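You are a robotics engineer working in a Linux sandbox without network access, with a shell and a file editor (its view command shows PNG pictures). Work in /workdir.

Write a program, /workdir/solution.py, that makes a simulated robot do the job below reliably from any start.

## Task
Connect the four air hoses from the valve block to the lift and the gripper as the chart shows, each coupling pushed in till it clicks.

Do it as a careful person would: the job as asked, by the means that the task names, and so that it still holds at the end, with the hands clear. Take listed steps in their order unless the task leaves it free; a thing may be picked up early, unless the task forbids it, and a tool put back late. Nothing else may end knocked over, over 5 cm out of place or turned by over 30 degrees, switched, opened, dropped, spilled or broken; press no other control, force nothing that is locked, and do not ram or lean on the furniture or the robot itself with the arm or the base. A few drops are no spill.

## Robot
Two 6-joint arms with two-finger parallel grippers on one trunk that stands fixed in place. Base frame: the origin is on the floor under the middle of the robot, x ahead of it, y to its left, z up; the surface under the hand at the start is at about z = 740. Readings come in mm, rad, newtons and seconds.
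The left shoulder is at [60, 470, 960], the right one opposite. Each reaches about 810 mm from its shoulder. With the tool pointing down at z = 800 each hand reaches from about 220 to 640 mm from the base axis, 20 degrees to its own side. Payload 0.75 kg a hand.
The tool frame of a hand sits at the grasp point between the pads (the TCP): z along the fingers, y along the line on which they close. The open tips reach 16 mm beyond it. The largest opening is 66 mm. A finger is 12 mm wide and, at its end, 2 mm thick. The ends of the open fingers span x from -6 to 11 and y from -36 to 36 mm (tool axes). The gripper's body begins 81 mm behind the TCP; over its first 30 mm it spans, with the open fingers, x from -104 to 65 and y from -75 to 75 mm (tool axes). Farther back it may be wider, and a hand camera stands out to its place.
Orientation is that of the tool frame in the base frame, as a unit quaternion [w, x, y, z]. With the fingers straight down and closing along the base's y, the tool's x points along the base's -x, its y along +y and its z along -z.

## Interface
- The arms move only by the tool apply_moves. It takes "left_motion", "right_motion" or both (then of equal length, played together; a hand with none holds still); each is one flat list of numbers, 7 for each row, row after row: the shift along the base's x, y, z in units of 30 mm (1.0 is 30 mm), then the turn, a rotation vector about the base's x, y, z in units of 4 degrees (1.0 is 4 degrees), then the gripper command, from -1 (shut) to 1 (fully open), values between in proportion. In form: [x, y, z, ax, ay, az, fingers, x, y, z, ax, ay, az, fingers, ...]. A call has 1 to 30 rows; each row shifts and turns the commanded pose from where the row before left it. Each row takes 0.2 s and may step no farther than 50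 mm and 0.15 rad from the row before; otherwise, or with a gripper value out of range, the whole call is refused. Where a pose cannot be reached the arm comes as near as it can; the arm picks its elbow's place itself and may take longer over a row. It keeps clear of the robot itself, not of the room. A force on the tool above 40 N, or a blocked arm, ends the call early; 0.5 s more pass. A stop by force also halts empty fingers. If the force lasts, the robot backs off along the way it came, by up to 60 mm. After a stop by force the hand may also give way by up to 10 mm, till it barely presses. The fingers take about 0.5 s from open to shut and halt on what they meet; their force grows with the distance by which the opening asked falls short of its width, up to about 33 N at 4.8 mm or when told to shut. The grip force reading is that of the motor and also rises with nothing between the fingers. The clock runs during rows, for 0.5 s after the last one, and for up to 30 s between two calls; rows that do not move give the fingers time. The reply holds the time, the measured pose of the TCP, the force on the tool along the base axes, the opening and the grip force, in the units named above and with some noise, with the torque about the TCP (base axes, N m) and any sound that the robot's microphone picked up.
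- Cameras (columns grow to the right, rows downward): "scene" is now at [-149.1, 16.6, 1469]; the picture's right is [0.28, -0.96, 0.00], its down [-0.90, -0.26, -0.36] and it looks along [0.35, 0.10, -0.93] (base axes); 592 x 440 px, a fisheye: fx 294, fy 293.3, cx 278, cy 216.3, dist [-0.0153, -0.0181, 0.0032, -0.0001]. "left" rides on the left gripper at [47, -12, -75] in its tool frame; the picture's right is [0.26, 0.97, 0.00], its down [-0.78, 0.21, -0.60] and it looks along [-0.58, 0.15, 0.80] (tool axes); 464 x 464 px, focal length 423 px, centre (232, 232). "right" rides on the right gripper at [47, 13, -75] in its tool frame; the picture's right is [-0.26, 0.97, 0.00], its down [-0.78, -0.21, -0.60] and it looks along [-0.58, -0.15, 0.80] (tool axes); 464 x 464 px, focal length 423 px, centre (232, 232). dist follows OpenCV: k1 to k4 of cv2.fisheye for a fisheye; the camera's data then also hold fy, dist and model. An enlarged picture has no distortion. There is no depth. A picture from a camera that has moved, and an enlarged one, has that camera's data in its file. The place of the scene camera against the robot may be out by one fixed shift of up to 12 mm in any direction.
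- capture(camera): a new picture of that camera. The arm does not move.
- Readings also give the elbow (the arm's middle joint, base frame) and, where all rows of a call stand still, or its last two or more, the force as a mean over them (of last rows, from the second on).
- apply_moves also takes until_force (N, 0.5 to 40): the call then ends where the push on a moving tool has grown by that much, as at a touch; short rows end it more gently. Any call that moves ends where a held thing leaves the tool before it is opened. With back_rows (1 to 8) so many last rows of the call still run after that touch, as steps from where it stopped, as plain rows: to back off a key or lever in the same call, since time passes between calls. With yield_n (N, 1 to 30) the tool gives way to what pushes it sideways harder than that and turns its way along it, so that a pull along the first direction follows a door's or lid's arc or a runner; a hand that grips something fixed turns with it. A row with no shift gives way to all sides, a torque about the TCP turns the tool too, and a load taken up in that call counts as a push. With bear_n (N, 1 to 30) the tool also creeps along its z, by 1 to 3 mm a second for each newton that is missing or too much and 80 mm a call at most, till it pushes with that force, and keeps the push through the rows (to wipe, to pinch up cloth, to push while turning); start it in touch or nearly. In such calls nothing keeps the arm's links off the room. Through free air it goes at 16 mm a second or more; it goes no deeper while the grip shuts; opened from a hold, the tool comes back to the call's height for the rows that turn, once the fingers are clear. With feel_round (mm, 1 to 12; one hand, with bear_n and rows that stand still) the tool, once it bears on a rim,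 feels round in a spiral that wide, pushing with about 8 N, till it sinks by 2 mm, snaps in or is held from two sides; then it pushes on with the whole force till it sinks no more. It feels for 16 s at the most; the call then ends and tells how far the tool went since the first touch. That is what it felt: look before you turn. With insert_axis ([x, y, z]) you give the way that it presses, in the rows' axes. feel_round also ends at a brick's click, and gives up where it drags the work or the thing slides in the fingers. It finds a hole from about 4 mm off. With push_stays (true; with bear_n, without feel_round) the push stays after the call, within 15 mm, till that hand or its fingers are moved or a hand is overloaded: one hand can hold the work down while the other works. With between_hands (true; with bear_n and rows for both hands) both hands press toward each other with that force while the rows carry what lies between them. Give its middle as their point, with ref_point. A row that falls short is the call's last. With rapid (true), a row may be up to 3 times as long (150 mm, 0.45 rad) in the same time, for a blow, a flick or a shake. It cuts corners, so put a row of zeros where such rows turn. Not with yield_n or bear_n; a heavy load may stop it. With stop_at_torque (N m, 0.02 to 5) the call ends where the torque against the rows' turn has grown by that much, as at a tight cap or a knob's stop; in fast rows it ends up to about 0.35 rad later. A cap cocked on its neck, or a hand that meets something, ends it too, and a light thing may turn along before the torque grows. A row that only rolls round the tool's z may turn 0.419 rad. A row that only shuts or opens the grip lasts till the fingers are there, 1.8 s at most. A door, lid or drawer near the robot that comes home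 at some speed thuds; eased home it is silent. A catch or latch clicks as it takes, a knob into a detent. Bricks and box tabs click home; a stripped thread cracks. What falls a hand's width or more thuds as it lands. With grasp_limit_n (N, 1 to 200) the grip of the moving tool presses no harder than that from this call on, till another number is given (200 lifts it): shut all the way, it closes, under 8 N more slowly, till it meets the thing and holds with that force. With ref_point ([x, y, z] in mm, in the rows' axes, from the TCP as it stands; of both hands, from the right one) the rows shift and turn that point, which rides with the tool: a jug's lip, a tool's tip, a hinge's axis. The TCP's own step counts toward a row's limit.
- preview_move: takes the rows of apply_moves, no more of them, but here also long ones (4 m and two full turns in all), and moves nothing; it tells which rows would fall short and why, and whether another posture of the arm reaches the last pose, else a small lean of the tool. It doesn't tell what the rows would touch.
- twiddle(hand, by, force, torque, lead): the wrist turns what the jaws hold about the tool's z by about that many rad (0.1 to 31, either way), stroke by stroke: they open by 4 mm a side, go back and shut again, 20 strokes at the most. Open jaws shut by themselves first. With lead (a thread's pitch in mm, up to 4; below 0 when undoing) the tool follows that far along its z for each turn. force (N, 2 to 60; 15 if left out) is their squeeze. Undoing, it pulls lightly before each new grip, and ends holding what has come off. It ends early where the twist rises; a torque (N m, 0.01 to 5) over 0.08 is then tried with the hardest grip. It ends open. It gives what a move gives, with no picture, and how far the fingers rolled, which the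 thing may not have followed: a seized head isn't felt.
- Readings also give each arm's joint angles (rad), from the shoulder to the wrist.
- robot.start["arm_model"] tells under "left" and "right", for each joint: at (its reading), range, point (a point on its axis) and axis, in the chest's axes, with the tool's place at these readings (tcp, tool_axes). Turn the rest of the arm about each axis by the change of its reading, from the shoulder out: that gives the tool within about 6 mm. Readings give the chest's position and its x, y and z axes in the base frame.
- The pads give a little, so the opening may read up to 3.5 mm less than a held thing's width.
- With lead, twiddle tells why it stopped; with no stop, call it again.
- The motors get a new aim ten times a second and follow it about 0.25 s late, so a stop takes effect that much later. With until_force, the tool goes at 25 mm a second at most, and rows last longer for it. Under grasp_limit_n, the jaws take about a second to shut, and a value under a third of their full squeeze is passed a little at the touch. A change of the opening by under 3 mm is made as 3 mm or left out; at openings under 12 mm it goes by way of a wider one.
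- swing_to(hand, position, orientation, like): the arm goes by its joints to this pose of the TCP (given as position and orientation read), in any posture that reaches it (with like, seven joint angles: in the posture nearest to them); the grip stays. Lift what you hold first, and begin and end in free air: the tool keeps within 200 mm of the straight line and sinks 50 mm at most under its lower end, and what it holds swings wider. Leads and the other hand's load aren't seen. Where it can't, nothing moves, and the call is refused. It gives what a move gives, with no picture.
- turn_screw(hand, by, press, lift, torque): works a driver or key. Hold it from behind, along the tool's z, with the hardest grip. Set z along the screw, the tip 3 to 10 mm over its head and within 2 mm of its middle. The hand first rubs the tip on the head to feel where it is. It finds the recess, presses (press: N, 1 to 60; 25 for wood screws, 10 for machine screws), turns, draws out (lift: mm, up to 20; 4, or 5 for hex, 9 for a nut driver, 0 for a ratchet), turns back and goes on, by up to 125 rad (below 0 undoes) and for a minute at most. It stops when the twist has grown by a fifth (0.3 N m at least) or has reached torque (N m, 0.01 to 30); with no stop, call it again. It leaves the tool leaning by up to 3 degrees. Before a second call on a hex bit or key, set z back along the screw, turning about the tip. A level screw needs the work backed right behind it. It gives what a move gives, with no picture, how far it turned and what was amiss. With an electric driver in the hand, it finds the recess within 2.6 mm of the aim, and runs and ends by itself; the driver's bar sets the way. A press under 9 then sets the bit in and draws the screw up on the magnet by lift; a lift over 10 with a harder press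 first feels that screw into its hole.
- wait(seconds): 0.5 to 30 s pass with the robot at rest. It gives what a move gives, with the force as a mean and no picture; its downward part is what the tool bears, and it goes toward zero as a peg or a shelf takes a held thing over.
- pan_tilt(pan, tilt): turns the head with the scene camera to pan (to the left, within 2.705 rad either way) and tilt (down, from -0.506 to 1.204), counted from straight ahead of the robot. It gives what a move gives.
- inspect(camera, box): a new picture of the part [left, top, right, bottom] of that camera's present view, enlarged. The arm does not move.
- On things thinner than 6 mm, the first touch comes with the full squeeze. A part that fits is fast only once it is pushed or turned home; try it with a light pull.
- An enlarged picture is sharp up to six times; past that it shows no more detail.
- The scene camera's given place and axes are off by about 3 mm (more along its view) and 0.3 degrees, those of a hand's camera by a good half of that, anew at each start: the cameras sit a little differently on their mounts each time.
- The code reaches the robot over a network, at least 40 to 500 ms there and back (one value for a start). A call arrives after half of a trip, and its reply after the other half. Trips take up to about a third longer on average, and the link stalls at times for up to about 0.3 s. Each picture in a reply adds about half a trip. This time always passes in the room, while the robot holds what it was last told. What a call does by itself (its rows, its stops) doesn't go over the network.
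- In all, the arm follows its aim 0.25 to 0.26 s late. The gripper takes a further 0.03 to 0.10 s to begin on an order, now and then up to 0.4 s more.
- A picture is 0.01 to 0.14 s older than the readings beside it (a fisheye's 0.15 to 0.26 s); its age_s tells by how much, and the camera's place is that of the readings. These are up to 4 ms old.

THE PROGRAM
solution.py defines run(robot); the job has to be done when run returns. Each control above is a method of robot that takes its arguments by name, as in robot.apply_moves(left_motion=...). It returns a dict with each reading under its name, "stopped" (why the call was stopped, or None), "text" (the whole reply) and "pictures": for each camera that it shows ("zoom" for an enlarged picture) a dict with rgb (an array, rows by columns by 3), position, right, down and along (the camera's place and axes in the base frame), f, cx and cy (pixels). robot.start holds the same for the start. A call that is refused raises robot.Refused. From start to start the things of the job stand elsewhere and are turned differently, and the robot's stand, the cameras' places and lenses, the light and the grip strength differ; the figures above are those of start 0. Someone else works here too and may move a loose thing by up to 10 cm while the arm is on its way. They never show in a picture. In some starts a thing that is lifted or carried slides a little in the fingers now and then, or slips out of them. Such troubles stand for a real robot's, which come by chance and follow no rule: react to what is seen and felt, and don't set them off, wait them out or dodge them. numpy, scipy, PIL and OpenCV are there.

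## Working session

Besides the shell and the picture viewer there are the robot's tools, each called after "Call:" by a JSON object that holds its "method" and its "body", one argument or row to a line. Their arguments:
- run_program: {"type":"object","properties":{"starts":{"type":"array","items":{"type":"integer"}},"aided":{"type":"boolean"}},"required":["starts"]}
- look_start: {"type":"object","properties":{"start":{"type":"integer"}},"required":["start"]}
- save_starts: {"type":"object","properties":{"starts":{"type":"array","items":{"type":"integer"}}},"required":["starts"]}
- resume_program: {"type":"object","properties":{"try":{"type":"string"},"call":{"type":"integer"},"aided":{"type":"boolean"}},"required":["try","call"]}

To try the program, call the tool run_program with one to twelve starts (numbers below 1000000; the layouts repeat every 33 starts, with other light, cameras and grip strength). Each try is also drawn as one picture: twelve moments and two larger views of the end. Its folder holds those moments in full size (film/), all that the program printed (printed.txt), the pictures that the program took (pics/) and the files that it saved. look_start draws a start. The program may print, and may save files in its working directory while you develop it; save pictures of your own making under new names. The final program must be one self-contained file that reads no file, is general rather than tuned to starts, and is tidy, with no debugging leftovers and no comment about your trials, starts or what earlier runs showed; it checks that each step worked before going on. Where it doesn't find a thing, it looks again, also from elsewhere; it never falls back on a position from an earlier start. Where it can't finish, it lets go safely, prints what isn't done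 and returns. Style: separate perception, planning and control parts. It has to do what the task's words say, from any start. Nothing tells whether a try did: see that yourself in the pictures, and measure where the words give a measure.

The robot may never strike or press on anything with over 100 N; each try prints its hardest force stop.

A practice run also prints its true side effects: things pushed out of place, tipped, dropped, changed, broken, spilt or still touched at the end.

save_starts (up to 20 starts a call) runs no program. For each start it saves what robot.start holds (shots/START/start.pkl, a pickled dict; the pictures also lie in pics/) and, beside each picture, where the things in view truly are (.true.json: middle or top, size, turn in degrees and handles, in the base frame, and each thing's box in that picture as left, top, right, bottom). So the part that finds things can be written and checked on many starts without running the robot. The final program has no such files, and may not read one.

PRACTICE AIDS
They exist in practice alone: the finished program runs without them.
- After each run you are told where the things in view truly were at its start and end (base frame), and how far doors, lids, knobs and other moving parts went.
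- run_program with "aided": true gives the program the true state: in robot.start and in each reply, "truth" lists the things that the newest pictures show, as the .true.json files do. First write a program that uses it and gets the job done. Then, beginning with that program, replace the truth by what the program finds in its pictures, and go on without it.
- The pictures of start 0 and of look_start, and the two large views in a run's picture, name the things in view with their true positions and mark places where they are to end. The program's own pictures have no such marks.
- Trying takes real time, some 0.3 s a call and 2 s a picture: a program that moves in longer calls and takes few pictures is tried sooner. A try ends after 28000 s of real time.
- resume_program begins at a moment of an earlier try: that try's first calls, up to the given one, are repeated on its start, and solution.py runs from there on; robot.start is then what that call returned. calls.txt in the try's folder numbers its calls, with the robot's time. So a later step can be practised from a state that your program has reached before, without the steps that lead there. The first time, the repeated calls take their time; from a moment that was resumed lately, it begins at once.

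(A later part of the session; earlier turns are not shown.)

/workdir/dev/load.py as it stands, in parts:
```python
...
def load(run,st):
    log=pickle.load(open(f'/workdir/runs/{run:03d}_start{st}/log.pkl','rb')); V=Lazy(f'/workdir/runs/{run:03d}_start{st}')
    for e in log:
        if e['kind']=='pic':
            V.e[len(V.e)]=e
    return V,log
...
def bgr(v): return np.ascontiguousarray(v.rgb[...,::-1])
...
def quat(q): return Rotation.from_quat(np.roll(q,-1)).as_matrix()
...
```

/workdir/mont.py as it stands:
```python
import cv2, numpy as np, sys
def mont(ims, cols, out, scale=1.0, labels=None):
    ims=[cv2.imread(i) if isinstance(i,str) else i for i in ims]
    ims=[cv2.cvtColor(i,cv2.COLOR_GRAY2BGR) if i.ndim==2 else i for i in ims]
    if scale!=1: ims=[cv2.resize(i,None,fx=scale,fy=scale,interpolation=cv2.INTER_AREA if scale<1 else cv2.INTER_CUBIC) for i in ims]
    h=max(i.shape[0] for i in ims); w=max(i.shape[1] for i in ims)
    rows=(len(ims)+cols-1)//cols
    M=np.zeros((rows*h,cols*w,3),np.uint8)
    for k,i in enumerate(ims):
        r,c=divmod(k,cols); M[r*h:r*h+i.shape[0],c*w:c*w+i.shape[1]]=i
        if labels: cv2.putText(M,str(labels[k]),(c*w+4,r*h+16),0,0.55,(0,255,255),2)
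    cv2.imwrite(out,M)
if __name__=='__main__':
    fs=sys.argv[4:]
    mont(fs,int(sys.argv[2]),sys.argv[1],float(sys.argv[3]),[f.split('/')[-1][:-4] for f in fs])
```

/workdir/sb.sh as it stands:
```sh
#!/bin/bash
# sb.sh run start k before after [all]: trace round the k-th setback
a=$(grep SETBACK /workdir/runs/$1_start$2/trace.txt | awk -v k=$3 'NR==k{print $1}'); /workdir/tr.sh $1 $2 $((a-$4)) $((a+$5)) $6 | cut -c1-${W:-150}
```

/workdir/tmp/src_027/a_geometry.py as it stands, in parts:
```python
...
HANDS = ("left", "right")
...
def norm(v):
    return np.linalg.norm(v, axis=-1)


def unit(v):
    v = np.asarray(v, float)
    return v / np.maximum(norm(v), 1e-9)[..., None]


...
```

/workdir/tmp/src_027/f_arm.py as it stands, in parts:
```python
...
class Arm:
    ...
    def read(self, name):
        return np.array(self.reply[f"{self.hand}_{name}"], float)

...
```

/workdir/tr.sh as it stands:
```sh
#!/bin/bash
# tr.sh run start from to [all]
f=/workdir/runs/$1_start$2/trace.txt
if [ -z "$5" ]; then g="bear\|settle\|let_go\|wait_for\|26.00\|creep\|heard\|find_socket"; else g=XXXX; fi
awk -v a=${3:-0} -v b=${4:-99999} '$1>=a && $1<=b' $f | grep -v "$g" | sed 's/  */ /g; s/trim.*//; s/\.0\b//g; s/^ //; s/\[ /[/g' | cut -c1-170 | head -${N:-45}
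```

```bash
cd /workdir; W=170 N=40 ./sb.sh 027 212 1 25 120; ls runs/027_start212/film
```

```text
256 519.1 p86 look_for right [330. 70. 956.9] 200 -> ((V84 V85) (C[343.1 59.9 949.5][-0.01 0.03 -1. ])) 
256 519.1 p86 trace_hose (V84 V85) yellow C[343.1 59.9 949.5][-0.01 0.03 -1. ] 737.90 -> .xxxxxxxxx...........................[nan nan nan]
256 519.1 p86 take G(r in[0. 1. 0.03] t35 f1 o32 d6 c4.5 C[343.1 59.9 949.5][-0.01 0.03 -1. ]) (V84 V85)
263 535.6 p87 grip right 0 -> 12.00 miss[-0.5 0.4 0.5]
265 537.4 p88 check_hold left -> C[1.3 -0.5 16.9][0.99 -0. 0.1 ] tilt5.9 along3.1 tip[28.1 -0.6 19.7]
266 537.4 p89 check_hold right -> C[3.5 -0.5 11.2][0.8 -0. 0.59] tilt36.4 along3.7 tip[25.2 -0.5 27.2]
266 537.4 p89 take_other_end right
268 547 p89 ! stopped in row 12 (left hand): the held thing left the tool; the commanded pose is now the measured one
268 547 p89 SETBACK stopped in row 12 (left hand): the held thing left the tool; the commanded pose is now the measured one
268 547 p89 recover 
275 561.3 p89 take_other_end right
323 655 p112 look_for left [330. -70. 956.9] 200 -> ((V108 V109 V110 V111) ()) 
324 660.9 p112 rolled right 1.60
374 766.5 p135 look_for left [330. -70. 956.9] 200 -> ((V131 V132 V133 V134) ()) 
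375 772.3 p135 rolled right -1.60
378 784.2 p135 ! the right wrist leant on something, up to 20 N
379 787.1 p135 ! the right wrist leant on something, up to 64 N stopped in row 7 (right hand): the force on the tool passed its limit at 64 N (the readings are from after
379 787.1 p135 SETBACK stopped in row 7 (right hand): the force on the tool passed its limit at 64 N (the readings are from after the stop); the commanded pose is now the
379 787.1 p135 recover 
380 788.3 p135 ! the right wrist leant on something, up to 62 N stopped (right hand): the force on the tool passed its limit at 63 N (the readings are from after the stop
381 789.1 p135 ! the right wrist leant on something, up to 57 N
382 790.5 p135 ! the right wrist leant on something, up to 60 N
383 791.5 p135 ! the right wrist leant on something, up to 60 N stopped in row 3 (right hand): the force on the tool passed its limit at 61 N (the readings are from after
383 791.5 p135 SETBACK stopped in row 3 (right hand): the force on the tool passed its limit at 61 N (the readings are from after the stop); the commanded pose is now the
383 791.5 p135 recover 
384 792.2 p135 ! the right wrist leant on something, up to 60 N
385 793 p135 ! the right wrist leant on something, up to 60 N
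386 793.9 p135 ! the right wrist leant on something, up to 60 N stopped in row 2 (right hand): the force on the tool passed its limit at 61 N (the readings are from after
386 793.9 p135 SETBACK stopped in row 2 (right hand): the force on the tool passed its limit at 61 N (the readings are from after the stop); the commanded pose is now the
386 793.9 p135 recover 
387 794.7 p135 ! the right wrist leant on something, up to 60 N
388 796.4 p135 ! the right wrist leant on something, up to 61 N stopped (right hand): the force on the tool passed its limit at 61 N (the readings are from after the stop
00_0s.png
01_24s.png
02_72s.png
03_100s.png
04_149s.png
05_188s.png
06_268s.png
07_333s.png
08_465s.png
09_579s.png
10_763s.png
11_804s.png
```

```bash
cd /workdir; W=170 N=75 ./sb.sh 027 228 1 40 320
```

```text
377 895 p111 grip right 0 -> 11.50 miss[0.5 0.5 0. ]
379 896.9 p112 check_hold left -> C[2.6 0.5 13.7][0.82 -0. 0.57] tilt35 along2.9 tip[24.7 0.5 29.2]
380 896.9 p113 check_hold right -> C[5.2 1.8 10.3][0.83 0.01 0.57] tilt34.4 along2.6 tip[27.5 2. 25.5]
380 896.9 p113 plug right (valve 1) 0.07
385 913.1 p114 check_hold right -> C[5.5 1.2 10.6][0.86 -0.01 0.52] tilt31.2 along1.9 tip[28.6 1. 24.6]
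390 923.9 p115 feel_begin
394 930.5 p115 feel_for_bore False
394 930.5 p115 withdraw right [534.6 -13. 798.2] 0.07
398 937.1 p116 check_hold right -> C[5.6 1.6 10.2][0.84 -0.01 0.54] tilt32.6 along2.2 tip[28.4 1.4 24.7]
402 945.4 p117 feel_begin
404 948.8 p117 feel_for_bore True
411 958.8 p118 protrusion V117 green [533.9 -12.9 798.4] -> -0.38 
411 958.8 p118 push_home right [533.9 -12.9 798.4] 0.07 -> True 
413 965.8 p118 ! stopped in row 15 (right hand): the force on the tool passed its limit at 40 N (the readings are from after the stop); the commanded pose is now the meas
413 965.8 p118 SETBACK stopped in row 15 (right hand): the force on the tool passed its limit at 40 N (the readings are from after the stop); the commanded pose is now th
413 965.8 p118 recover 
417 971.6 p118 ! stopped in row 6 (right hand): the force on the tool passed its limit at 40 N (the readings are from after the stop); the commanded pose is now the measu
417 971.6 p118 SETBACK stopped in row 6 (right hand): the force on the tool passed its limit at 40 N (the readings are from after the stop); the commanded pose is now the
417 971.6 p118 recover 
421 977.4 p118 ! stopped in row 5 (right hand): the force on the tool passed its limit at 42 N (the readings are from after the stop); the commanded pose is now the measu
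421 977.4 p118 SETBACK stopped in row 5 (right hand): the force on the tool passed its limit at 42 N (the readings are from after the stop); the commanded pose is now the
421 977.4 p118 recover 
428 992.9 p119 check_hold left -> C[2.5 0.7 14.4][0.85 0. 0.53] tilt31.9 along2.6 tip[25.4 0.8 28.7]
428 992.9 p119 plug left (lift 0) -1.27
432 1005.5 p120 check_hold left -> C[2.5 0.6 14.4][0.85 -0. 0.53] tilt32.3 along2.5 tip[25.3 0.5 28.8]
435 1011.4 p121 feel_begin
438 1016.4 p121 feel_for_bore True
445 1026.4 p122 protrusion V121 green [387.3 113. 797.7] -> -1.01 
445 1026.4 p122 push_home left [387.3 113. 797.7] -1.27 -> True 
448 1038.1 p122 inspect_plugs 
451 1038.1 p125 protrusion V124 yellow [387.3 56.8 797.3] -> None 
451 1038.1 p125 protrusion V123 yellow [531.8 36.4 797.3] -> 0.84 
451 1038.1 p125 protrusion V124 green [387.1 112.8 797.3] -> -0.49 
451 1038.1 p125 protrusion V123 green [532. -13.6 797.3] -> -0.87 
451 1038.1 p125 protrusion V123 blue [532.1 -63.6 797.3] -> -0.67 
451 1038.1 p125 protrusion V122 blue [387.9 -162.9 797.3] -> -0.40 
451 1038.1 p125 protrusion V123 red [532.3 -113.6 797.3] -> -0.79 
451 1038.1 p125 protrusion V122 red [387.8 -106.9 797.3] -> -0.29 
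451 1038.1 p125 connect red
451 1038.1 p125 connect blue
451 1038.1 p125 connect yellow
451 1038.1 p125 pick_up 
455 1038.1 p129 follow_hose V126 
461 1058.8 p132 look_for left [459.5 46.6 815.3] 240 -> ((V129 V130 V131) ()) 
461 1058.8 p132 trace_hose (V126 V129 V130 V131) yellow C[531.8 36.4 811.3][-0. -0. -1.] 741.01 -> .xxxxxxxxxxxxxxx..x.xx..xxxxxxx...xxx[469. -132. 740.]
466 1076.8 p134 look_for right [469.1 -132.4 740.4] 240 -> ((V132 V133) (C[466.6 -126.1 747.3][0.92 -0.3 -0.25])) 
466 1076.8 p134 trace_hose yellow C[531.8 36.4 811.3][-0. -0. -1.] 741.01 -> .xxxxxxxxxxxxxxxxxx.xxxxxxxxxxxxxx.xx[472. -131. 752.]
466 1076.8 p134 take G(r in[-0.46 0.32 -0.83] t0 f1 o32 d10 c37.3 C[426.2 -118.3 763.5][0.85 -0.11 -0.52]L50) (V132 V133)
473 1101 p134 grip right 0 -> 2.20 miss[-0.1 0.6 0.1]
474 1105.5 p134 check_hold right -> None tilt0 along0.3 tip[31.2 0.2 7.1]
474 1105.5 p134 hand_over right
476 1114.9 p134 ! stopped in row 9 (right hand): the arm was blocked; the commanded pose is now the measured one
476 1114.9 p134 SETBACK stopped in row 9 (right hand): the arm was blocked; the commanded pose is now the measured one
476 1114.9 p134 recover 
479 1119.6 p134 check_hold right -> None tilt0 along0.3 tip[31.2 0.2 7.1]
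479 1119.6 p134 hand_over right
480 1123.4 p134 ! stopped in row 11 (right hand): the arm was blocked; the commanded pose is now the measured one
480 1123.4 p134 SETBACK stopped in row 11 (right hand): the arm was blocked; the commanded pose is now the measured one
480 1123.4 p134 recover 
485 1136.2 p134 pick_up 
489 1136.2 p138 follow_hose V135 
493 1150.2 p140 look_for left [459.5 46.6 815.3] 240 -> ((V138 V139) (C[470.4 -50.4 751.3][0.76 -0.59 -0.25])) 
493 1150.2 p140 trace_hose (V135 V138 V139) yellow C[531.8 36.4 811.3][-0. -0. -1.] 741.01 -> .xx......xxxxxxxxxxxxxxxxxxxxxxxxxx.x[472. -46. 750.]
494 1159.9 p140 take G(r in[-0.2 0.16 -0.97] t28 f1 o22 d6 c12 C[470.4 -50.4 751.3][0.76 -0.59 -0.25]) (V138 V139)
505 1189.1 p141 grip right 0 -> 3.10 miss[2.1 5.2 3.6]
505 1189.1 p141 SETBACK the fingers didn't close on what they were after
505 1189.1 p141 recover 
510 1204.1 p141 pick_up 
514 1204.1 p145 follow_hose V142 
524 1231 p150 look_for left [459.5 46.6 815.3] 240 -> ( (C[469.4 -53.3 746.9][0.88 -0.46 -0.11] C[460.5 -43.6 763.9][0.27 -0.32 -0.91])) 
524 1231 p150 trace_hose yellow C[531.8 36.4 811.3][-0. -0. -1.] 741.01 -> .xxxxxxxxxxx.xxxxxxxxxxxxxxx.xxxxxxxx[361. -31. 762.]
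524 1231 p150 take G(l in[0.24 -0.33 -0.91] t0 f1 o32 d10 c34.8 C[389.3 -42.1 795.7][-0.92 0.24 -0.33]L50) 
530 1252.4 p150 grip left 0 -> 2.40 miss[-1.3 0.2 -0.1]
531 1256.5 p150 check_hold left -> None tilt0.3 along2.5 tip[29. -0.1 6.5]
531 1256.5 p150 hand_over left
```

View /workdir/runs/027_start212/film.png

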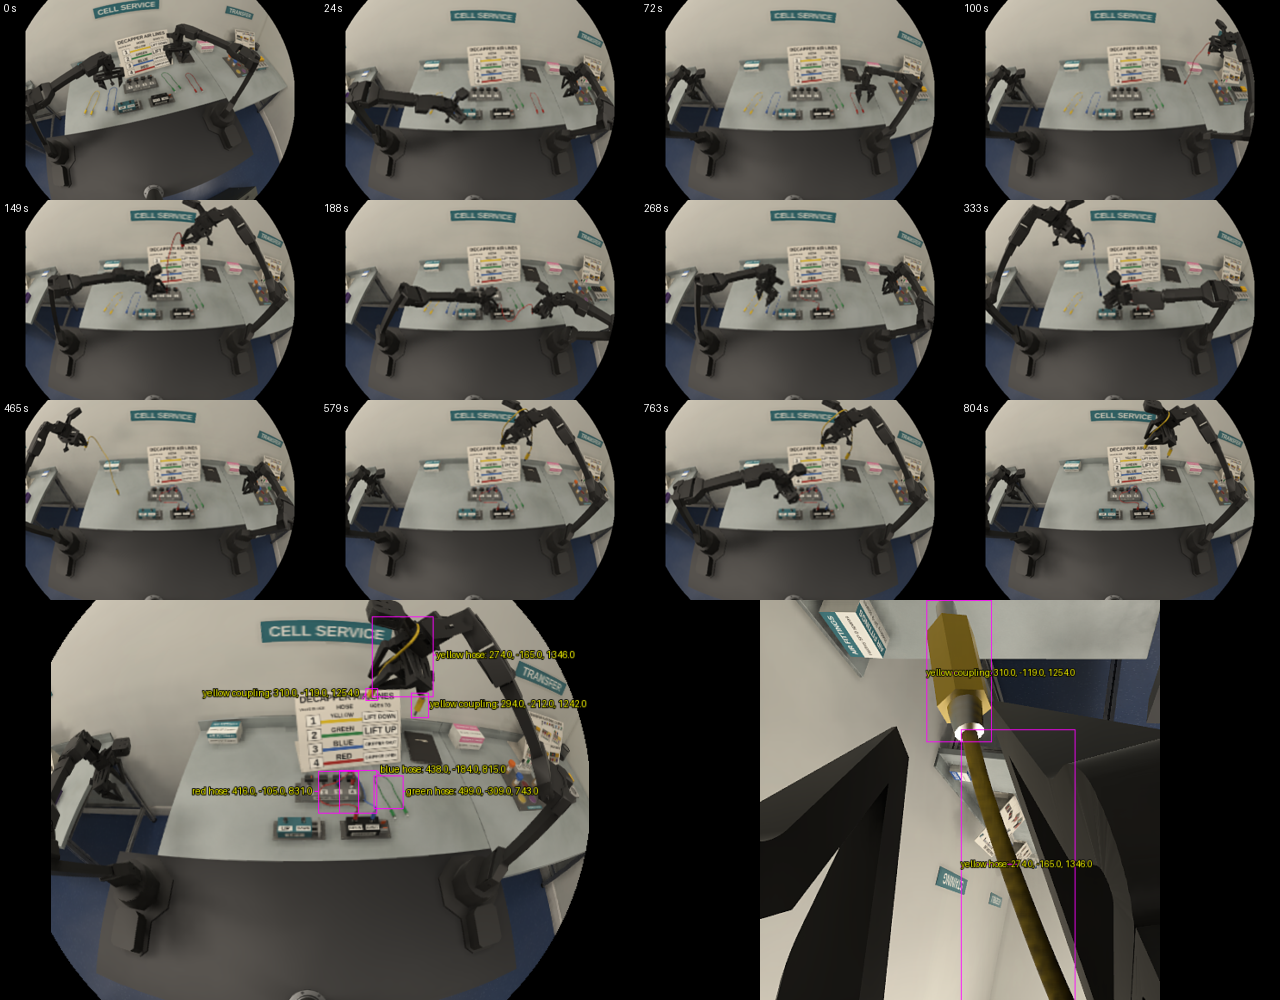

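```bash
cd /workdir; N=14 ./tr.sh 027 212 222 256 all | cut -c1-150; python3 - <<'E'
exec(open('/workdir/dev/load.py').read())
V,log=load(27,212)
for e in log:
    if 264<=e['n']<=280 and e['kind']!='pic' or e['n'] in (324,325,326,327,328,376,377,378,379):
        r=e['r']; print(e['n'],r['time_s'],*[(np.round(r[h+'_position']),np.round(r[h+'_contact_force']),r[h+'_finger_gap'],np.round(r[h+'_joint angles'],1)[4:]) for h in HANDS])
ims=[]
for f in ('09','10','11'):
    im=cv2.imread(glob.glob(f'{V.d}/film/{f}_*')[0]); print(im.shape); ims.append(cv2.resize(im[0:160,320:480],(480,480),interpolation=cv2.INTER_CUBIC))
ims+= [cv2.resize(bgr(V[i]),(480,480)) for i in (87,88,111)]
mont(ims,3,'/workdir/tmp/a.png',1,['']*6)
E
```

```text
223 439.6 p73 look_for left [355.4 281. 748.9] 240 -> ((V71 V72) (C[356.3 281.9 748. ][-0.91 0.4 -0.04] C[376.4 329.1 748.2][-0.91 0.41 -0.02])) 
223 439.6 p73 trace_hose (V71 V72) yellow C[356.3 281.9 748. ][-0.91 0.4 -0.04] 737.90 -> .xxxxxxxxxxxx......xxxxxxxxxxxxxxxxxx[368. 336. 751.]
223 439.6 p73 trace_hose (V71 V72) yellow C[376.4 329.1 748.2][-0.91 0.41 -0.02] 737.90 -> .xxxxxx..xxxxxx......xxxxxxxxxxxxx.xx[350. 289. 747.]
223 439.6 p73 take G(l in[0.04 -0.02 -1. ] t35 f1 o32 d6 c4.1 C[356.3 281.9 748. ][-0.91 0.4 -0.04]) (V71 V72)
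227 451.2 p74 settle 1 miss[1.1 -0.9 0.7] 
228 453.6 p74 creep left 7 -> None miss[1.1 -0.2 2.8]
229 455 p74 grip left 0 -> 12.50 miss[0.9 -0.3 2.8]
230 459.4 p74 take_other_end left
252 508.5 p84 wait_for_rest [330. 70. 956.9] -> None 
256 519.1 p86 look_for right [330. 70. 956.9] 200 -> ((V84 V85) (C[343.1 59.9 949.5][-0.01 0.03 -1. ])) 
256 519.1 p86 trace_hose (V84 V85) yellow C[343.1 59.9 949.5][-0.01 0.03 -1. ] 737.90 -> .xxxxxxxxx...........................[nan nan nan]
256 519.1 p86 take G(r in[0. 1. 0.03] t35 f1 o32 d6 c4.5 C[343.1 59.9 949.5][-0.01 0.03 -1. ]) (V84 V85)
264 537.4 (array([ 299.,  115., 1276.]), array([ 0.,  1., -1.]), 12.5, array([ 0.1,  1.5, -0.1])) (array([339.,  53., 954.]), array([-2., -5., -0.]), 12.0, array([ 1.1,  0.6, -1.4]))
267 543.5 (array([ 321.,   29., 1207.]), array([ 1., -0.,  3.]), 12.5, array([ 0.1,  1.2, -0.1])) (array([ 249.,  -56., 1157.]), array([ 0.,  0., -2.]), 12.0, array([ 0.5,  1.1, -0.7]))
268 547.0 (array([ 336.,  -48., 1038.]), array([ 0., -1.,  0.]), 0.0, array([ 0.1,  0.9, -0.1])) (array([ 281., -110., 1257.]), array([-1., -0., -2.]), 12.0, array([ 0.1,  1.4, -0.1]))
269 547.8 (array([ 336.,  -48., 1038.]), array([ 0., -1.,  0.]), 0.0, array([ 0.1,  0.9, -0.1])) (array([ 281., -110., 1257.]), array([ 0., -1., -1.]), 12.0, array([ 0.1,  1.4, -0.1]))
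270 549.2 (array([ 336.,  -48., 1038.]), array([-1., -1., -0.]), 25.9, array([ 0.1,  0.9, -0.1])) (array([ 281., -110., 1257.]), array([-0., -0.,  0.]), 12.0, array([ 0.1,  1.4, -0.1]))
271 551.4 (array([ 323.,  -22., 1075.]), array([ 4., -7.,  2.]), 25.9, array([ 0.1,  0.9, -0. ])) (array([ 281., -110., 1257.]), array([-1., -0., -1.]), 12.0, array([ 0.1,  1.4, -0.1]))
272 552.1 (array([ 323.,  -22., 1075.]), array([ 4., -6.,  1.]), 25.9, array([ 0.1,  0.9, -0. ])) (array([ 281., -110., 1257.]), array([ 0.,  1., -0.]), 12.0, array([ 0.1,  1.4, -0.1]))
273 553.7 (array([ 323.,  -22., 1075.]), array([ 5., -5.,  0.]), 25.9, array([ 0.1,  0.9, -0. ])) (array([ 281., -110., 1257.]), array([1., 1., 0.]), 12.0, array([ 0.1,  1.4, -0.1]))
274 557.5 (array([ 433.,  259., 1057.]), array([ 5., -3.,  2.]), 25.9, array([ 0.2,  1.2, -0.7])) (array([ 281., -110., 1258.]), array([0., 1., 0.]), 12.0, array([ 0.1,  1.4, -0.1]))
275 561.3 (array([ 295.,  511., 1022.]), array([3., 1., 1.]), 25.9, array([ 0.3,  1.5, -1.6])) (array([ 281., -110., 1258.]), array([1., 0., 0.]), 12.0, array([ 0.1,  1.4, -0.1]))
276 563.5 (array([ 295.,  510., 1022.]), array([3., 1., 1.]), 25.9, array([ 0.3,  1.5, -1.6])) (array([ 278., -108., 1260.]), array([2., 2., 2.]), 12.0, array([-0. ,  1.4,  0. ]))
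277 565.5 (array([ 294.,  510., 1022.]), array([4., 0., 1.]), 25.9, array([ 0.3,  1.5, -1.6])) (array([ 306., -106., 1275.]), array([-0.,  0.,  0.]), 12.0, array([-0. ,  1.5,  0. ]))
278 572.0 (array([ 294.,  510., 1021.]), array([3., 1., 0.]), 25.9, array([ 0.3,  1.5, -1.6])) (array([ 307., -107., 1274.]), array([-0.,  0.,  0.]), 12.0, array([-0. ,  1.5,  0. ]))
280 575.3 (array([ 293.,  510., 1021.]), array([3., 1., 0.]), 25.9, array([ 0.3,  1.5, -1.6])) (array([ 307., -107., 1274.]), array([ 0.,  0., -0.]), 12.0, array([-0. ,  1.5,  0. ]))
324 660.9 (array([ 294.,  509., 1023.]), array([4., 1., 2.]), 66.0, array([ 0.3,  1.5, -1.6])) (array([ 309., -108., 1274.]), array([-0.,  1.,  0.]), 11.5, array([-0. ,  1.5,  0.1]))
325 664.9 (array([ 294.,  510., 1022.]), array([4., 0., 1.]), 66.0, array([ 0.3,  1.5, -1.6])) (array([ 308., -109., 1274.]), array([-2., -5., -6.]), 11.5, array([-0. ,  1.5,  0.9]))
326 668.9 (array([ 294.,  510., 1022.]), array([4., 2., 1.]), 66.0, array([ 0.3,  1.5, -1.6])) (array([ 309., -108., 1275.]), array([-1., -1., -1.]), 11.5, array([-0. ,  1.5,  1.7]))
327 672.9 (array([ 293.,  510., 1022.]), array([3., 0., 0.]), 66.0, array([ 0.3,  1.5, -1.6])) (array([ 308., -108., 1275.]), array([-1., -2., -3.]), 11.5, array([-0. ,  1.5,  0.9]))
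328 676.9 (array([ 293.,  510., 1022.]), array([1., 0., 0.]), 66.0, array([ 0.3,  1.5, -1.6])) (array([ 310., -108., 1275.]), array([2., 3., 5.]), 11.5, array([-0. ,  1.5,  0.1]))
376 776.3 (array([ 294.,  509., 1022.]), array([ 3., -0.,  1.]), 66.0, array([ 0.3,  1.5, -1.6])) (array([ 310., -108., 1274.]), array([-1., -3., -3.]), 10.8, array([-0. ,  1.5, -0.7]))
377 780.3 (array([ 294.,  509., 1022.]), array([3., 0., 1.]), 66.0, array([ 0.3,  1.5, -1.6])) (array([ 309., -108., 1274.]), array([-3., -4., -4.]), 10.8, array([-0. ,  1.5, -1.5]))
378 784.2 (array([ 294.,  509., 1022.]), array([2., 0., 0.]), 66.0, array([ 0.3,  1.5, -1.6])) (array([ 309., -107., 1275.]), array([-7.,  9., -5.]), 10.8, array([-0. ,  1.5, -0.8]))
379 787.1 (array([ 294.,  509., 1022.]), array([1., 0., 1.]), 66.0, array([ 0.3,  1.5, -1.6])) (array([ 310., -104., 1270.]), array([  7.,  17., -28.]), 10.8, array([-0. ,  1.5, -0.6]))
(400, 640, 3)
(400, 640, 3)
(400, 640, 3)
```

View /workdir/tmp/a.png

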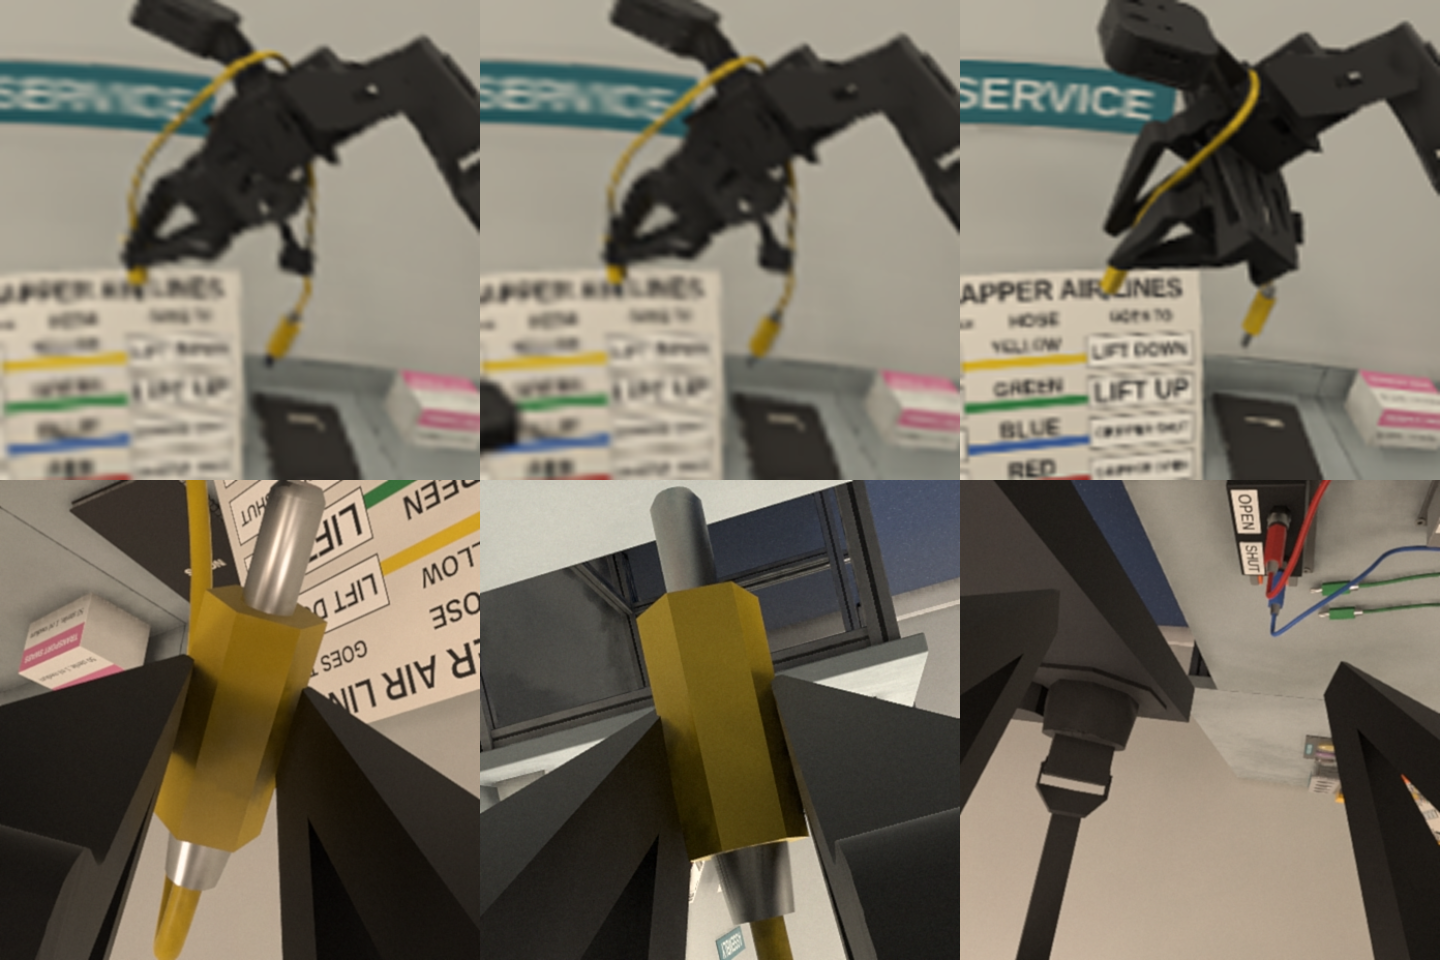

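```bash
cd /workdir; ls runs/027_start228/film; python3 - <<'E'
exec(open('/workdir/dev/load.py').read())
V,log=load(27,228)
for e in log:
    if (380<=e['n']<=384 or 410<=e['n']<=427) and e['kind']!='pic':
        r=e['r']; print(e['n'],r['time_s'],*[(np.round(r[h+'_position']),np.round(r[h+'_contact_force']),np.round(r[h+'_ft_torque'],1),r[h+'_finger_gap']) for h in HANDS[1:]],np.round(r['left_position']),np.round(r['left_contact_force']))
ims=[cv2.resize(bgr(V[i]),(440,440)) for i in (113,115,117,122,123,124)]
mont(ims,3,'/workdir/tmp/a.png',1,['']*6)
E
N=40 ./tr.sh 027 228 531 700 | grep -v "look_for\|trace_hose\|feel_begin"| cut -c1-130
```

```text
00_0s.png
01_45s.png
02_102s.png
03_160s.png
04_229s.png
05_362s.png
06_509s.png
07_786s.png
08_920s.png
09_1077s.png
10_1331s.png
11_1482s.png
381 904.5 (array([532., -26., 950.]), array([-5., -7., -0.]), array([0. , 0. , 0.1]), 11.3) [398. 123. 976.] [ 0. -1.  2.]
382 908.2 (array([532., -32., 840.]), array([1., 0., 2.]), array([-0.1,  0. , -0. ]), 11.3) [398. 123. 975.] [ 0. -0.  2.]
383 910.6 (array([516., -22., 831.]), array([0., 1., 1.]), array([-0., -0., -0.]), 11.0) [398. 124. 974.] [ 1. -0.  1.]
384 913.1 (array([519., -22., 834.]), array([1., 1., 2.]), array([-0.,  0., -0.]), 11.0) [398. 124. 974.] [ 0. -1.  1.]
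410 958.8 (array([535., -32., 813.]), array([-7., -8.,  6.]), array([-0.1,  0.3,  0. ]), 11.0) [398. 125. 971.] [0. 0. 0.]
412 962.0 (array([535., -32., 813.]), array([-2., -3.,  0.]), array([ 0.1, -0. ,  0. ]), 25.9) [398. 125. 971.] [ 0.  0. -0.]
413 965.8 (array([443., -38., 872.]), array([ 9., 11., -9.]), array([-0.3, -0.9, -1. ]), 24.2) [398. 125. 971.] [-0.  1.  0.]
414 966.8 (array([443., -37., 871.]), array([  8.,  10., -10.]), array([-0.2, -0.8, -0.8]), 24.5) [397. 126. 971.] [ 0.  0. -0.]
415 968.7 (array([443., -38., 871.]), array([ 7.,  9., -8.]), array([-0.2, -0.7, -0.7]), 24.5) [398. 125. 971.] [ 1. -2. -0.]
416 969.8 (array([443., -37., 871.]), array([ 6.,  7., -6.]), array([-0.3, -0.7, -0.8]), 24.5) [398. 125. 971.] [ 0. -0. -1.]
417 971.6 (array([440., -43., 867.]), array([ 9., 10., -7.]), array([-0.3, -0.8, -1. ]), 23.8) [398. 125. 971.] [ 1.  0. -0.]
418 972.7 (array([440., -43., 867.]), array([ 8.,  9., -8.]), array([-0.2, -0.8, -1. ]), 23.8) [398. 125. 971.] [ 1. -2. -0.]
419 974.6 (array([440., -42., 867.]), array([ 9., 10., -8.]), array([-0.2, -0.7, -0.9]), 23.8) [398. 125. 971.] [ 1. -1. -1.]
420 975.7 (array([442., -42., 867.]), array([ 6.,  6., -5.]), array([-0.3, -0.6, -0.8]), 24.0) [398. 125. 971.] [ 1. -1. -1.]
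421 977.4 (array([439., -45., 867.]), array([ 10.,  11., -10.]), array([-0.3, -0.9, -1.2]), 23.5) [397. 125. 971.] [-0.  0.  0.]
422 978.5 (array([439., -44., 867.]), array([10., 10., -9.]), array([-0.2, -0.9, -1. ]), 23.5) [397. 126. 971.] [-1.  1. -0.]
423 980.4 (array([440., -44., 867.]), array([ 7.,  5., -4.]), array([ 0.2, -0.2, -0. ]), 24.0) [398. 125. 971.] [ 0. -1. -1.]
424 981.5 (array([442., -45., 868.]), array([ 5.,  4., -3.]), array([-0. , -0.2, -0.2]), 24.2) [398. 125. 971.] [ 2.  0. -1.]
425 984.7 (array([402., -44., 939.]), array([ 1.,  1., -2.]), array([ 0.1, -0. ,  0. ]), 25.9) [398. 125. 972.] [ 0.  0. -0.]
426 988.8 (array([ 454., -357.,  976.]), array([ 4.,  3., -0.]), array([-0. , -0. , -0.1]), 25.9) [398. 125. 972.] [ 1. -0. -1.]
427 992.9 (array([ 305., -514., 1023.]), array([ 3., -1.,  1.]), array([-0.1, -0. , -0. ]), 25.9) [398. 125. 972.] [-0. -0. -0.]
531 1256.5 p150 check_hold left -> None tilt0.3 along2.5 tip[29. -0.1 6.5]
531 1256.5 p150 hand_over left
546 1298 p157 take G(r in[0.24 0.96 -0.14] t35 f1 o32 d6 c4.1 C[424.3 32.4 841.2][-0.12 -0.12 -0.99]) (V154 V155 V156)
553 1316.6 p158 grip right 0 -> 11.30 miss[-1.2 1.7 -0.7]
558 1330.7 p159 check_hold right -> C[0. 1.8 10.1][0.83 -0. 0.56] tilt34.2 along7 tip[22.3 1.8 25.3]
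558 1330.7 p159 plug right (lift 1) 0.58
562 1343.9 p160 check_hold right -> C[0.3 1.8 10.2][0.83 -0. 0.55] tilt33.6 along6.8 tip[22.7 1.7 25.1]
569 1357.1 p161 feel_for_bore True
575 1365.5 p162 protrusion V161 yellow [387.5 57.6 798.4] -> -0.40 
575 1365.5 p162 push_home right [387.5 57.6 798.4] 0.58 -> True 
579 1382.4 p162 connect green
579 1382.4 p162 inspect_plugs 
582 1382.4 p165 protrusion V164 yellow [387.3 56.8 797.3] -> -0.49 
582 1382.4 p165 protrusion V163 yellow [531.8 36.4 797.3] -> 1.36 
582 1382.4 p165 protrusion V164 green [387.1 112.8 797.3] -> -0.55 
582 1382.4 p165 protrusion V163 green [532. -13.6 797.3] -> -0.74 
582 1382.4 p165 protrusion V163 blue [532.1 -63.6 797.3] -> -0.40 
582 1382.4 p165 protrusion V162 blue [387.9 -162.9 797.3] -> 3.49 
582 1382.4 p165 protrusion V163 red [532.3 -113.6 797.3] -> -0.69 
582 1382.4 p165 protrusion V162 red [387.8 -106.9 797.3] -> -0.33 
582 1382.4 p165 connect red
582 1382.4 p165 connect blue
582 1382.4 p165 pick_up 
586 1382.4 p169 follow_hose V166 
594 1407 p173 take G(r in[0.97 0.26 -0.03] t35 f1 o32 d6 c3.1 C[388.1 -162.5 814.5][-0.03 -0.01 -1. ]) (V169 V170 V171 V172)
601 1427.8 p174 grip right 0 -> 12.00 miss[1. -0.8 -0.2]
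603 1431.7 p175 check_hold right -> C[3.9 1.9 12.4][0.8 -0. 0.6] tilt36.8 along2.7 tip[25.5 1.9 28.6]
603 1431.7 p175 plug right (gripper 1) 1.10
608 1449.1 p176 check_hold right -> C[4.1 1.9 12.4][0.8 0.01 0.59] tilt36.5 along2.4 tip[25.9 2. 28.4]
613 1458.3 p177 feel_for_bore True
620 1468.3 p178 protrusion V177 blue [387.6 -162.7 797.7] -> -0.44 
620 1468.3 p178 push_home right [387.6 -162.7 797.7] 1.10 -> True 
623 1480.1 p178 connect yellow
623 1480.1 p178 connect green
```

View /workdir/tmp/a.png

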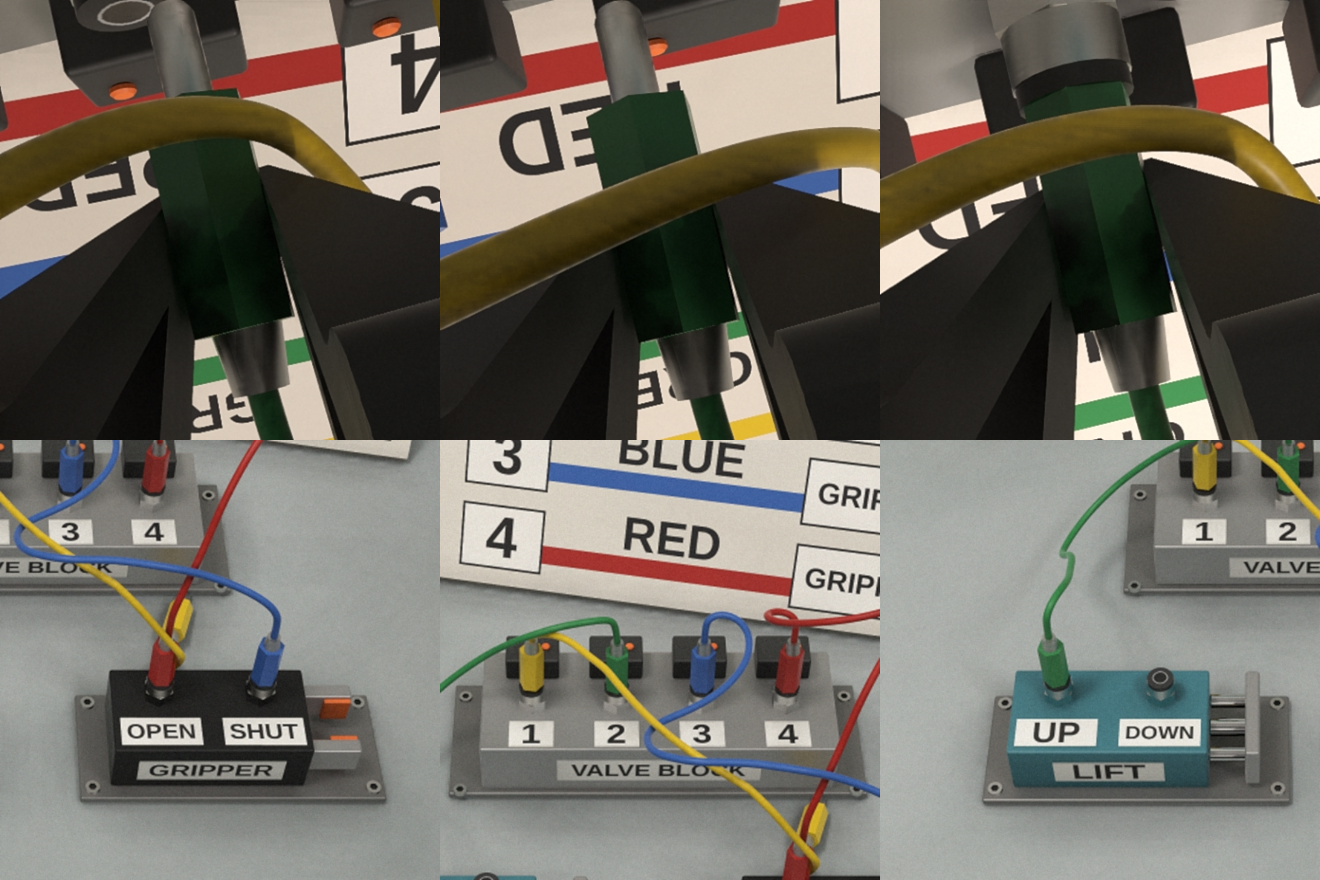

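```bash
cd /workdir; python3 - <<'E'
exec(open('/workdir/dev/load.py').read())
d='/workdir/runs/027_start228'
ims=[]
for f in ('07','08','09'):
    im=cv2.imread(glob.glob(f'{d}/film/{f}_*')[0]); ims.append(cv2.resize(im[110:270,220:380],(480,480),interpolation=cv2.INTER_CUBIC))
V,log=load(27,228)
print([(i,V.e[i]['c'],V.e[i]['tag']) for i in range(95,113)])
i=[i for i in range(95,113) if V.e[i]['tag']=='pick_up'][1]
ims.append(cv2.resize(bgr(V[i]),(480,480)))
mont(ims,4,'/workdir/tmp/b.png',1,['']*4)
E
```

```text
[(95, 'right', 'search_bench'), (96, 'right', 'take'), (97, 'scene', 'take_other_end'), (98, 'scene', 'take_other_end'), (99, 'scene', 'take_other_end'), (100, 'left', 'take_other_end'), (101, 'left', 'take_other_end'), (102, 'left', 'take'), (103, 'left', 'take'), (104, 'right', 'take'), (105, 'scene', 'let_go'), (106, 'scene', 'let_go'), (107, 'scene', 'let_go'), (108, 'right', 'let_go'), (109, 'right', 'let_go'), (110, 'right', 'take'), (111, 'left', 'take'), (112, 'right', 'take')]Traceback (most recent call last):
  File "<stdin>", line 8, in <module>
IndexError: list index out of range
```

```bash
cd /workdir; W=130 N=6 ./sb.sh 023 8 1 4 3 all;  W=130 N=6 ./sb.sh 025 12 1 4 3 all; W=130 N=6 ./sb.sh 027 218 1 4 1 all; W=150 N=6 ./sb.sh 027 204 1 4 1; cat > tmp/t3.py <<'E'
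exec(open('/workdir/dev/load.py').read())
rows=[]
for d in sorted(glob.glob('/workdir/runs/02[3-7]_start*')):
    run,st=map(int,re.findall(r'\d+',d.split('/')[-1]))
    log=pickle.load(open(d+'/log.pkl','rb')); byn={e['n']:e for e in log}
    for l in open(d+'/trace.txt'):
        if 'push_home' in l and '-> True' in l:
            n=int(l.split()[0]); h=re.search('left|right',l)[0]
            F=[];T=[];stop=''
            for k in range(1,5):
                e=byn.get(n+k)
                if e and e['kind']=='apply_moves' and h+'_motion' in e['kw']:
                    F.append(e['r'][h+'_contact_force']); T.append(e['r'][h+'_ft_torque'])
                    if e['r']['stopped']:
                        f,t=np.array(F[-1]),np.array(T[-1]); R=quat(e['r'][h+'_orientation'])
                        print(run,st,n,k,h,'F',f,'T',t,'at',np.round(e['r'][h+'_position']),'from',np.round(byn[n+1]['r'][h+'_position']),'r_tool',(R.T@np.cross(f,t)/(f@f)*1000).round(),'dir',(R.T@unit(f)).round(2)); stop='s'; break
            if not stop and len(F)>=3: rows.append([norm(np.array(F[0])),norm(np.array(F[1])),norm(np.array(F[2])),norm(np.array(F[1])-F[0]),norm(np.array(F[2])-F[1]),10*norm(np.array(T[1])),10*norm(np.array(T[2]))])
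print(len(rows)); print(np.percentile(rows,[50,90,99,100],axis=0).round(1))
E
python3 tmp/t3.py
```

```text
348 853.3 p120 bear 1 d[0.4 0.8 -13.4] rot[0.1 0.3 -0.1] F[-9. -9. 7.] gap10.9 clk5 T[485, -15, 808] 2
348 853.3 p120 push_home True
349 853.3 p121 protrusion V120 yellow [485.9 -15.5 795.1] -> -0.81 
349 853.3 p121 let_go right
350 855.9 p121 grip right 26.00 -> 26.00 miss[0. 0.4 -1.4]
352 862.7 p121 ! stopped in row 8 (right hand): the force on the tool passed its limit at 40 N (the readings are from after the st
226 450.9 p64 check_hold left -> C[3.9 -0.2 14.3][0.87 0. 0.49] tilt29.5 along1.3 tip[27.4 -0.2 27.6]
227 450.9 p65 check_hold right -> C[3.8 1.4 11.4][0.83 0.01 0.56] tilt33.8 along3.2 tip[26.2 1.6 26.4]
227 450.9 p65 plug left (valve 2) -1.20
229 461.8 p65 ! stopped in row 14 (left hand): the arm was blocked; the commanded pose is now the measured one
229 461.8 p65 SETBACK stopped in row 14 (left hand): the arm was blocked; the commanded pose is now the measured one
229 461.8 p65 recover 
45 97.3 p23 settle 1 miss[-0.8 0.4 -0.7] 
46 99.9 p23 creep right 7 -> None miss[0. -0.5 1.2]
47 101.5 p23 grip right 0 -> 12.50 miss[-0.3 0.6 0.9]
48 104.4 p23 ! heard: thud stopped in row 11 (right hand): the held thing left the tool; the commanded pose is now the measured on
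48 104.4 p23 SETBACK stopped in row 11 (right hand): the held thing left the tool; the commanded pose is now the measured one
48 104.4 p23 recover 
409 951.7 p130 look_for left [330. -70. 955.] 200 -> ( (C[302.9 -72.3 971.7][0.37 0.86 -0.35] C[328. -87.1 964.1][0.38 0.85 -0.35])) 
409 951.7 p130 trace_hose blue C[302.9 -72.3 971.7][0.37 0.86 -0.35] 735.97 -> xxxxxxxxxxxxxxxxxxxxxxxxxxxxxxx..xxxx[539. -372. 944.]
409 951.7 p130 take G(l in[0.73 -0.5 -0.47] t35 f1 o32 d6 c8 C[302.9 -72.3 971.7][0.37 0.86 -0.35]) 
412 963.1 p131 SETBACK a pose is out of reach
412 963.1 p131 recover 
25 104 200 2 right F [-0.6 -0.4  1.8] T [-0.01  0.05  0.  ] at [ 436. -251.  927.] from [ 501. -188.  816.] r_tool [ 10.  21. -12.] dir [-0.88  0.14 -0.46]
26 105 432 3 left F [-2.5 -4.7 -7.3] T [-0.43  0.26 -0.38] at [360. 108. 918.] from [331. -53. 808.] r_tool [53. 31. -7.] dir [ 0.16 -0.04  0.99]
27 228 411 2 right F [ 9.3 10.6 -8.8] T [-0.33 -0.92 -0.96] at [443. -38. 872.] from [535. -32. 813.] r_tool [ 52.  46. -41.] dir [0.05 0.64 0.77]
300
[[ 2.6  3.4  3.6  5.4  4.5  0.8  0.8]
 [ 4.9  4.   5.4  7.5  6.7  1.1  1.1]
 [ 7.2  4.5  6.4  9.6  7.6  1.3  1.3]
 [ 8.6  7.9  6.9 10.5  8.5  1.5  1.4]]
```

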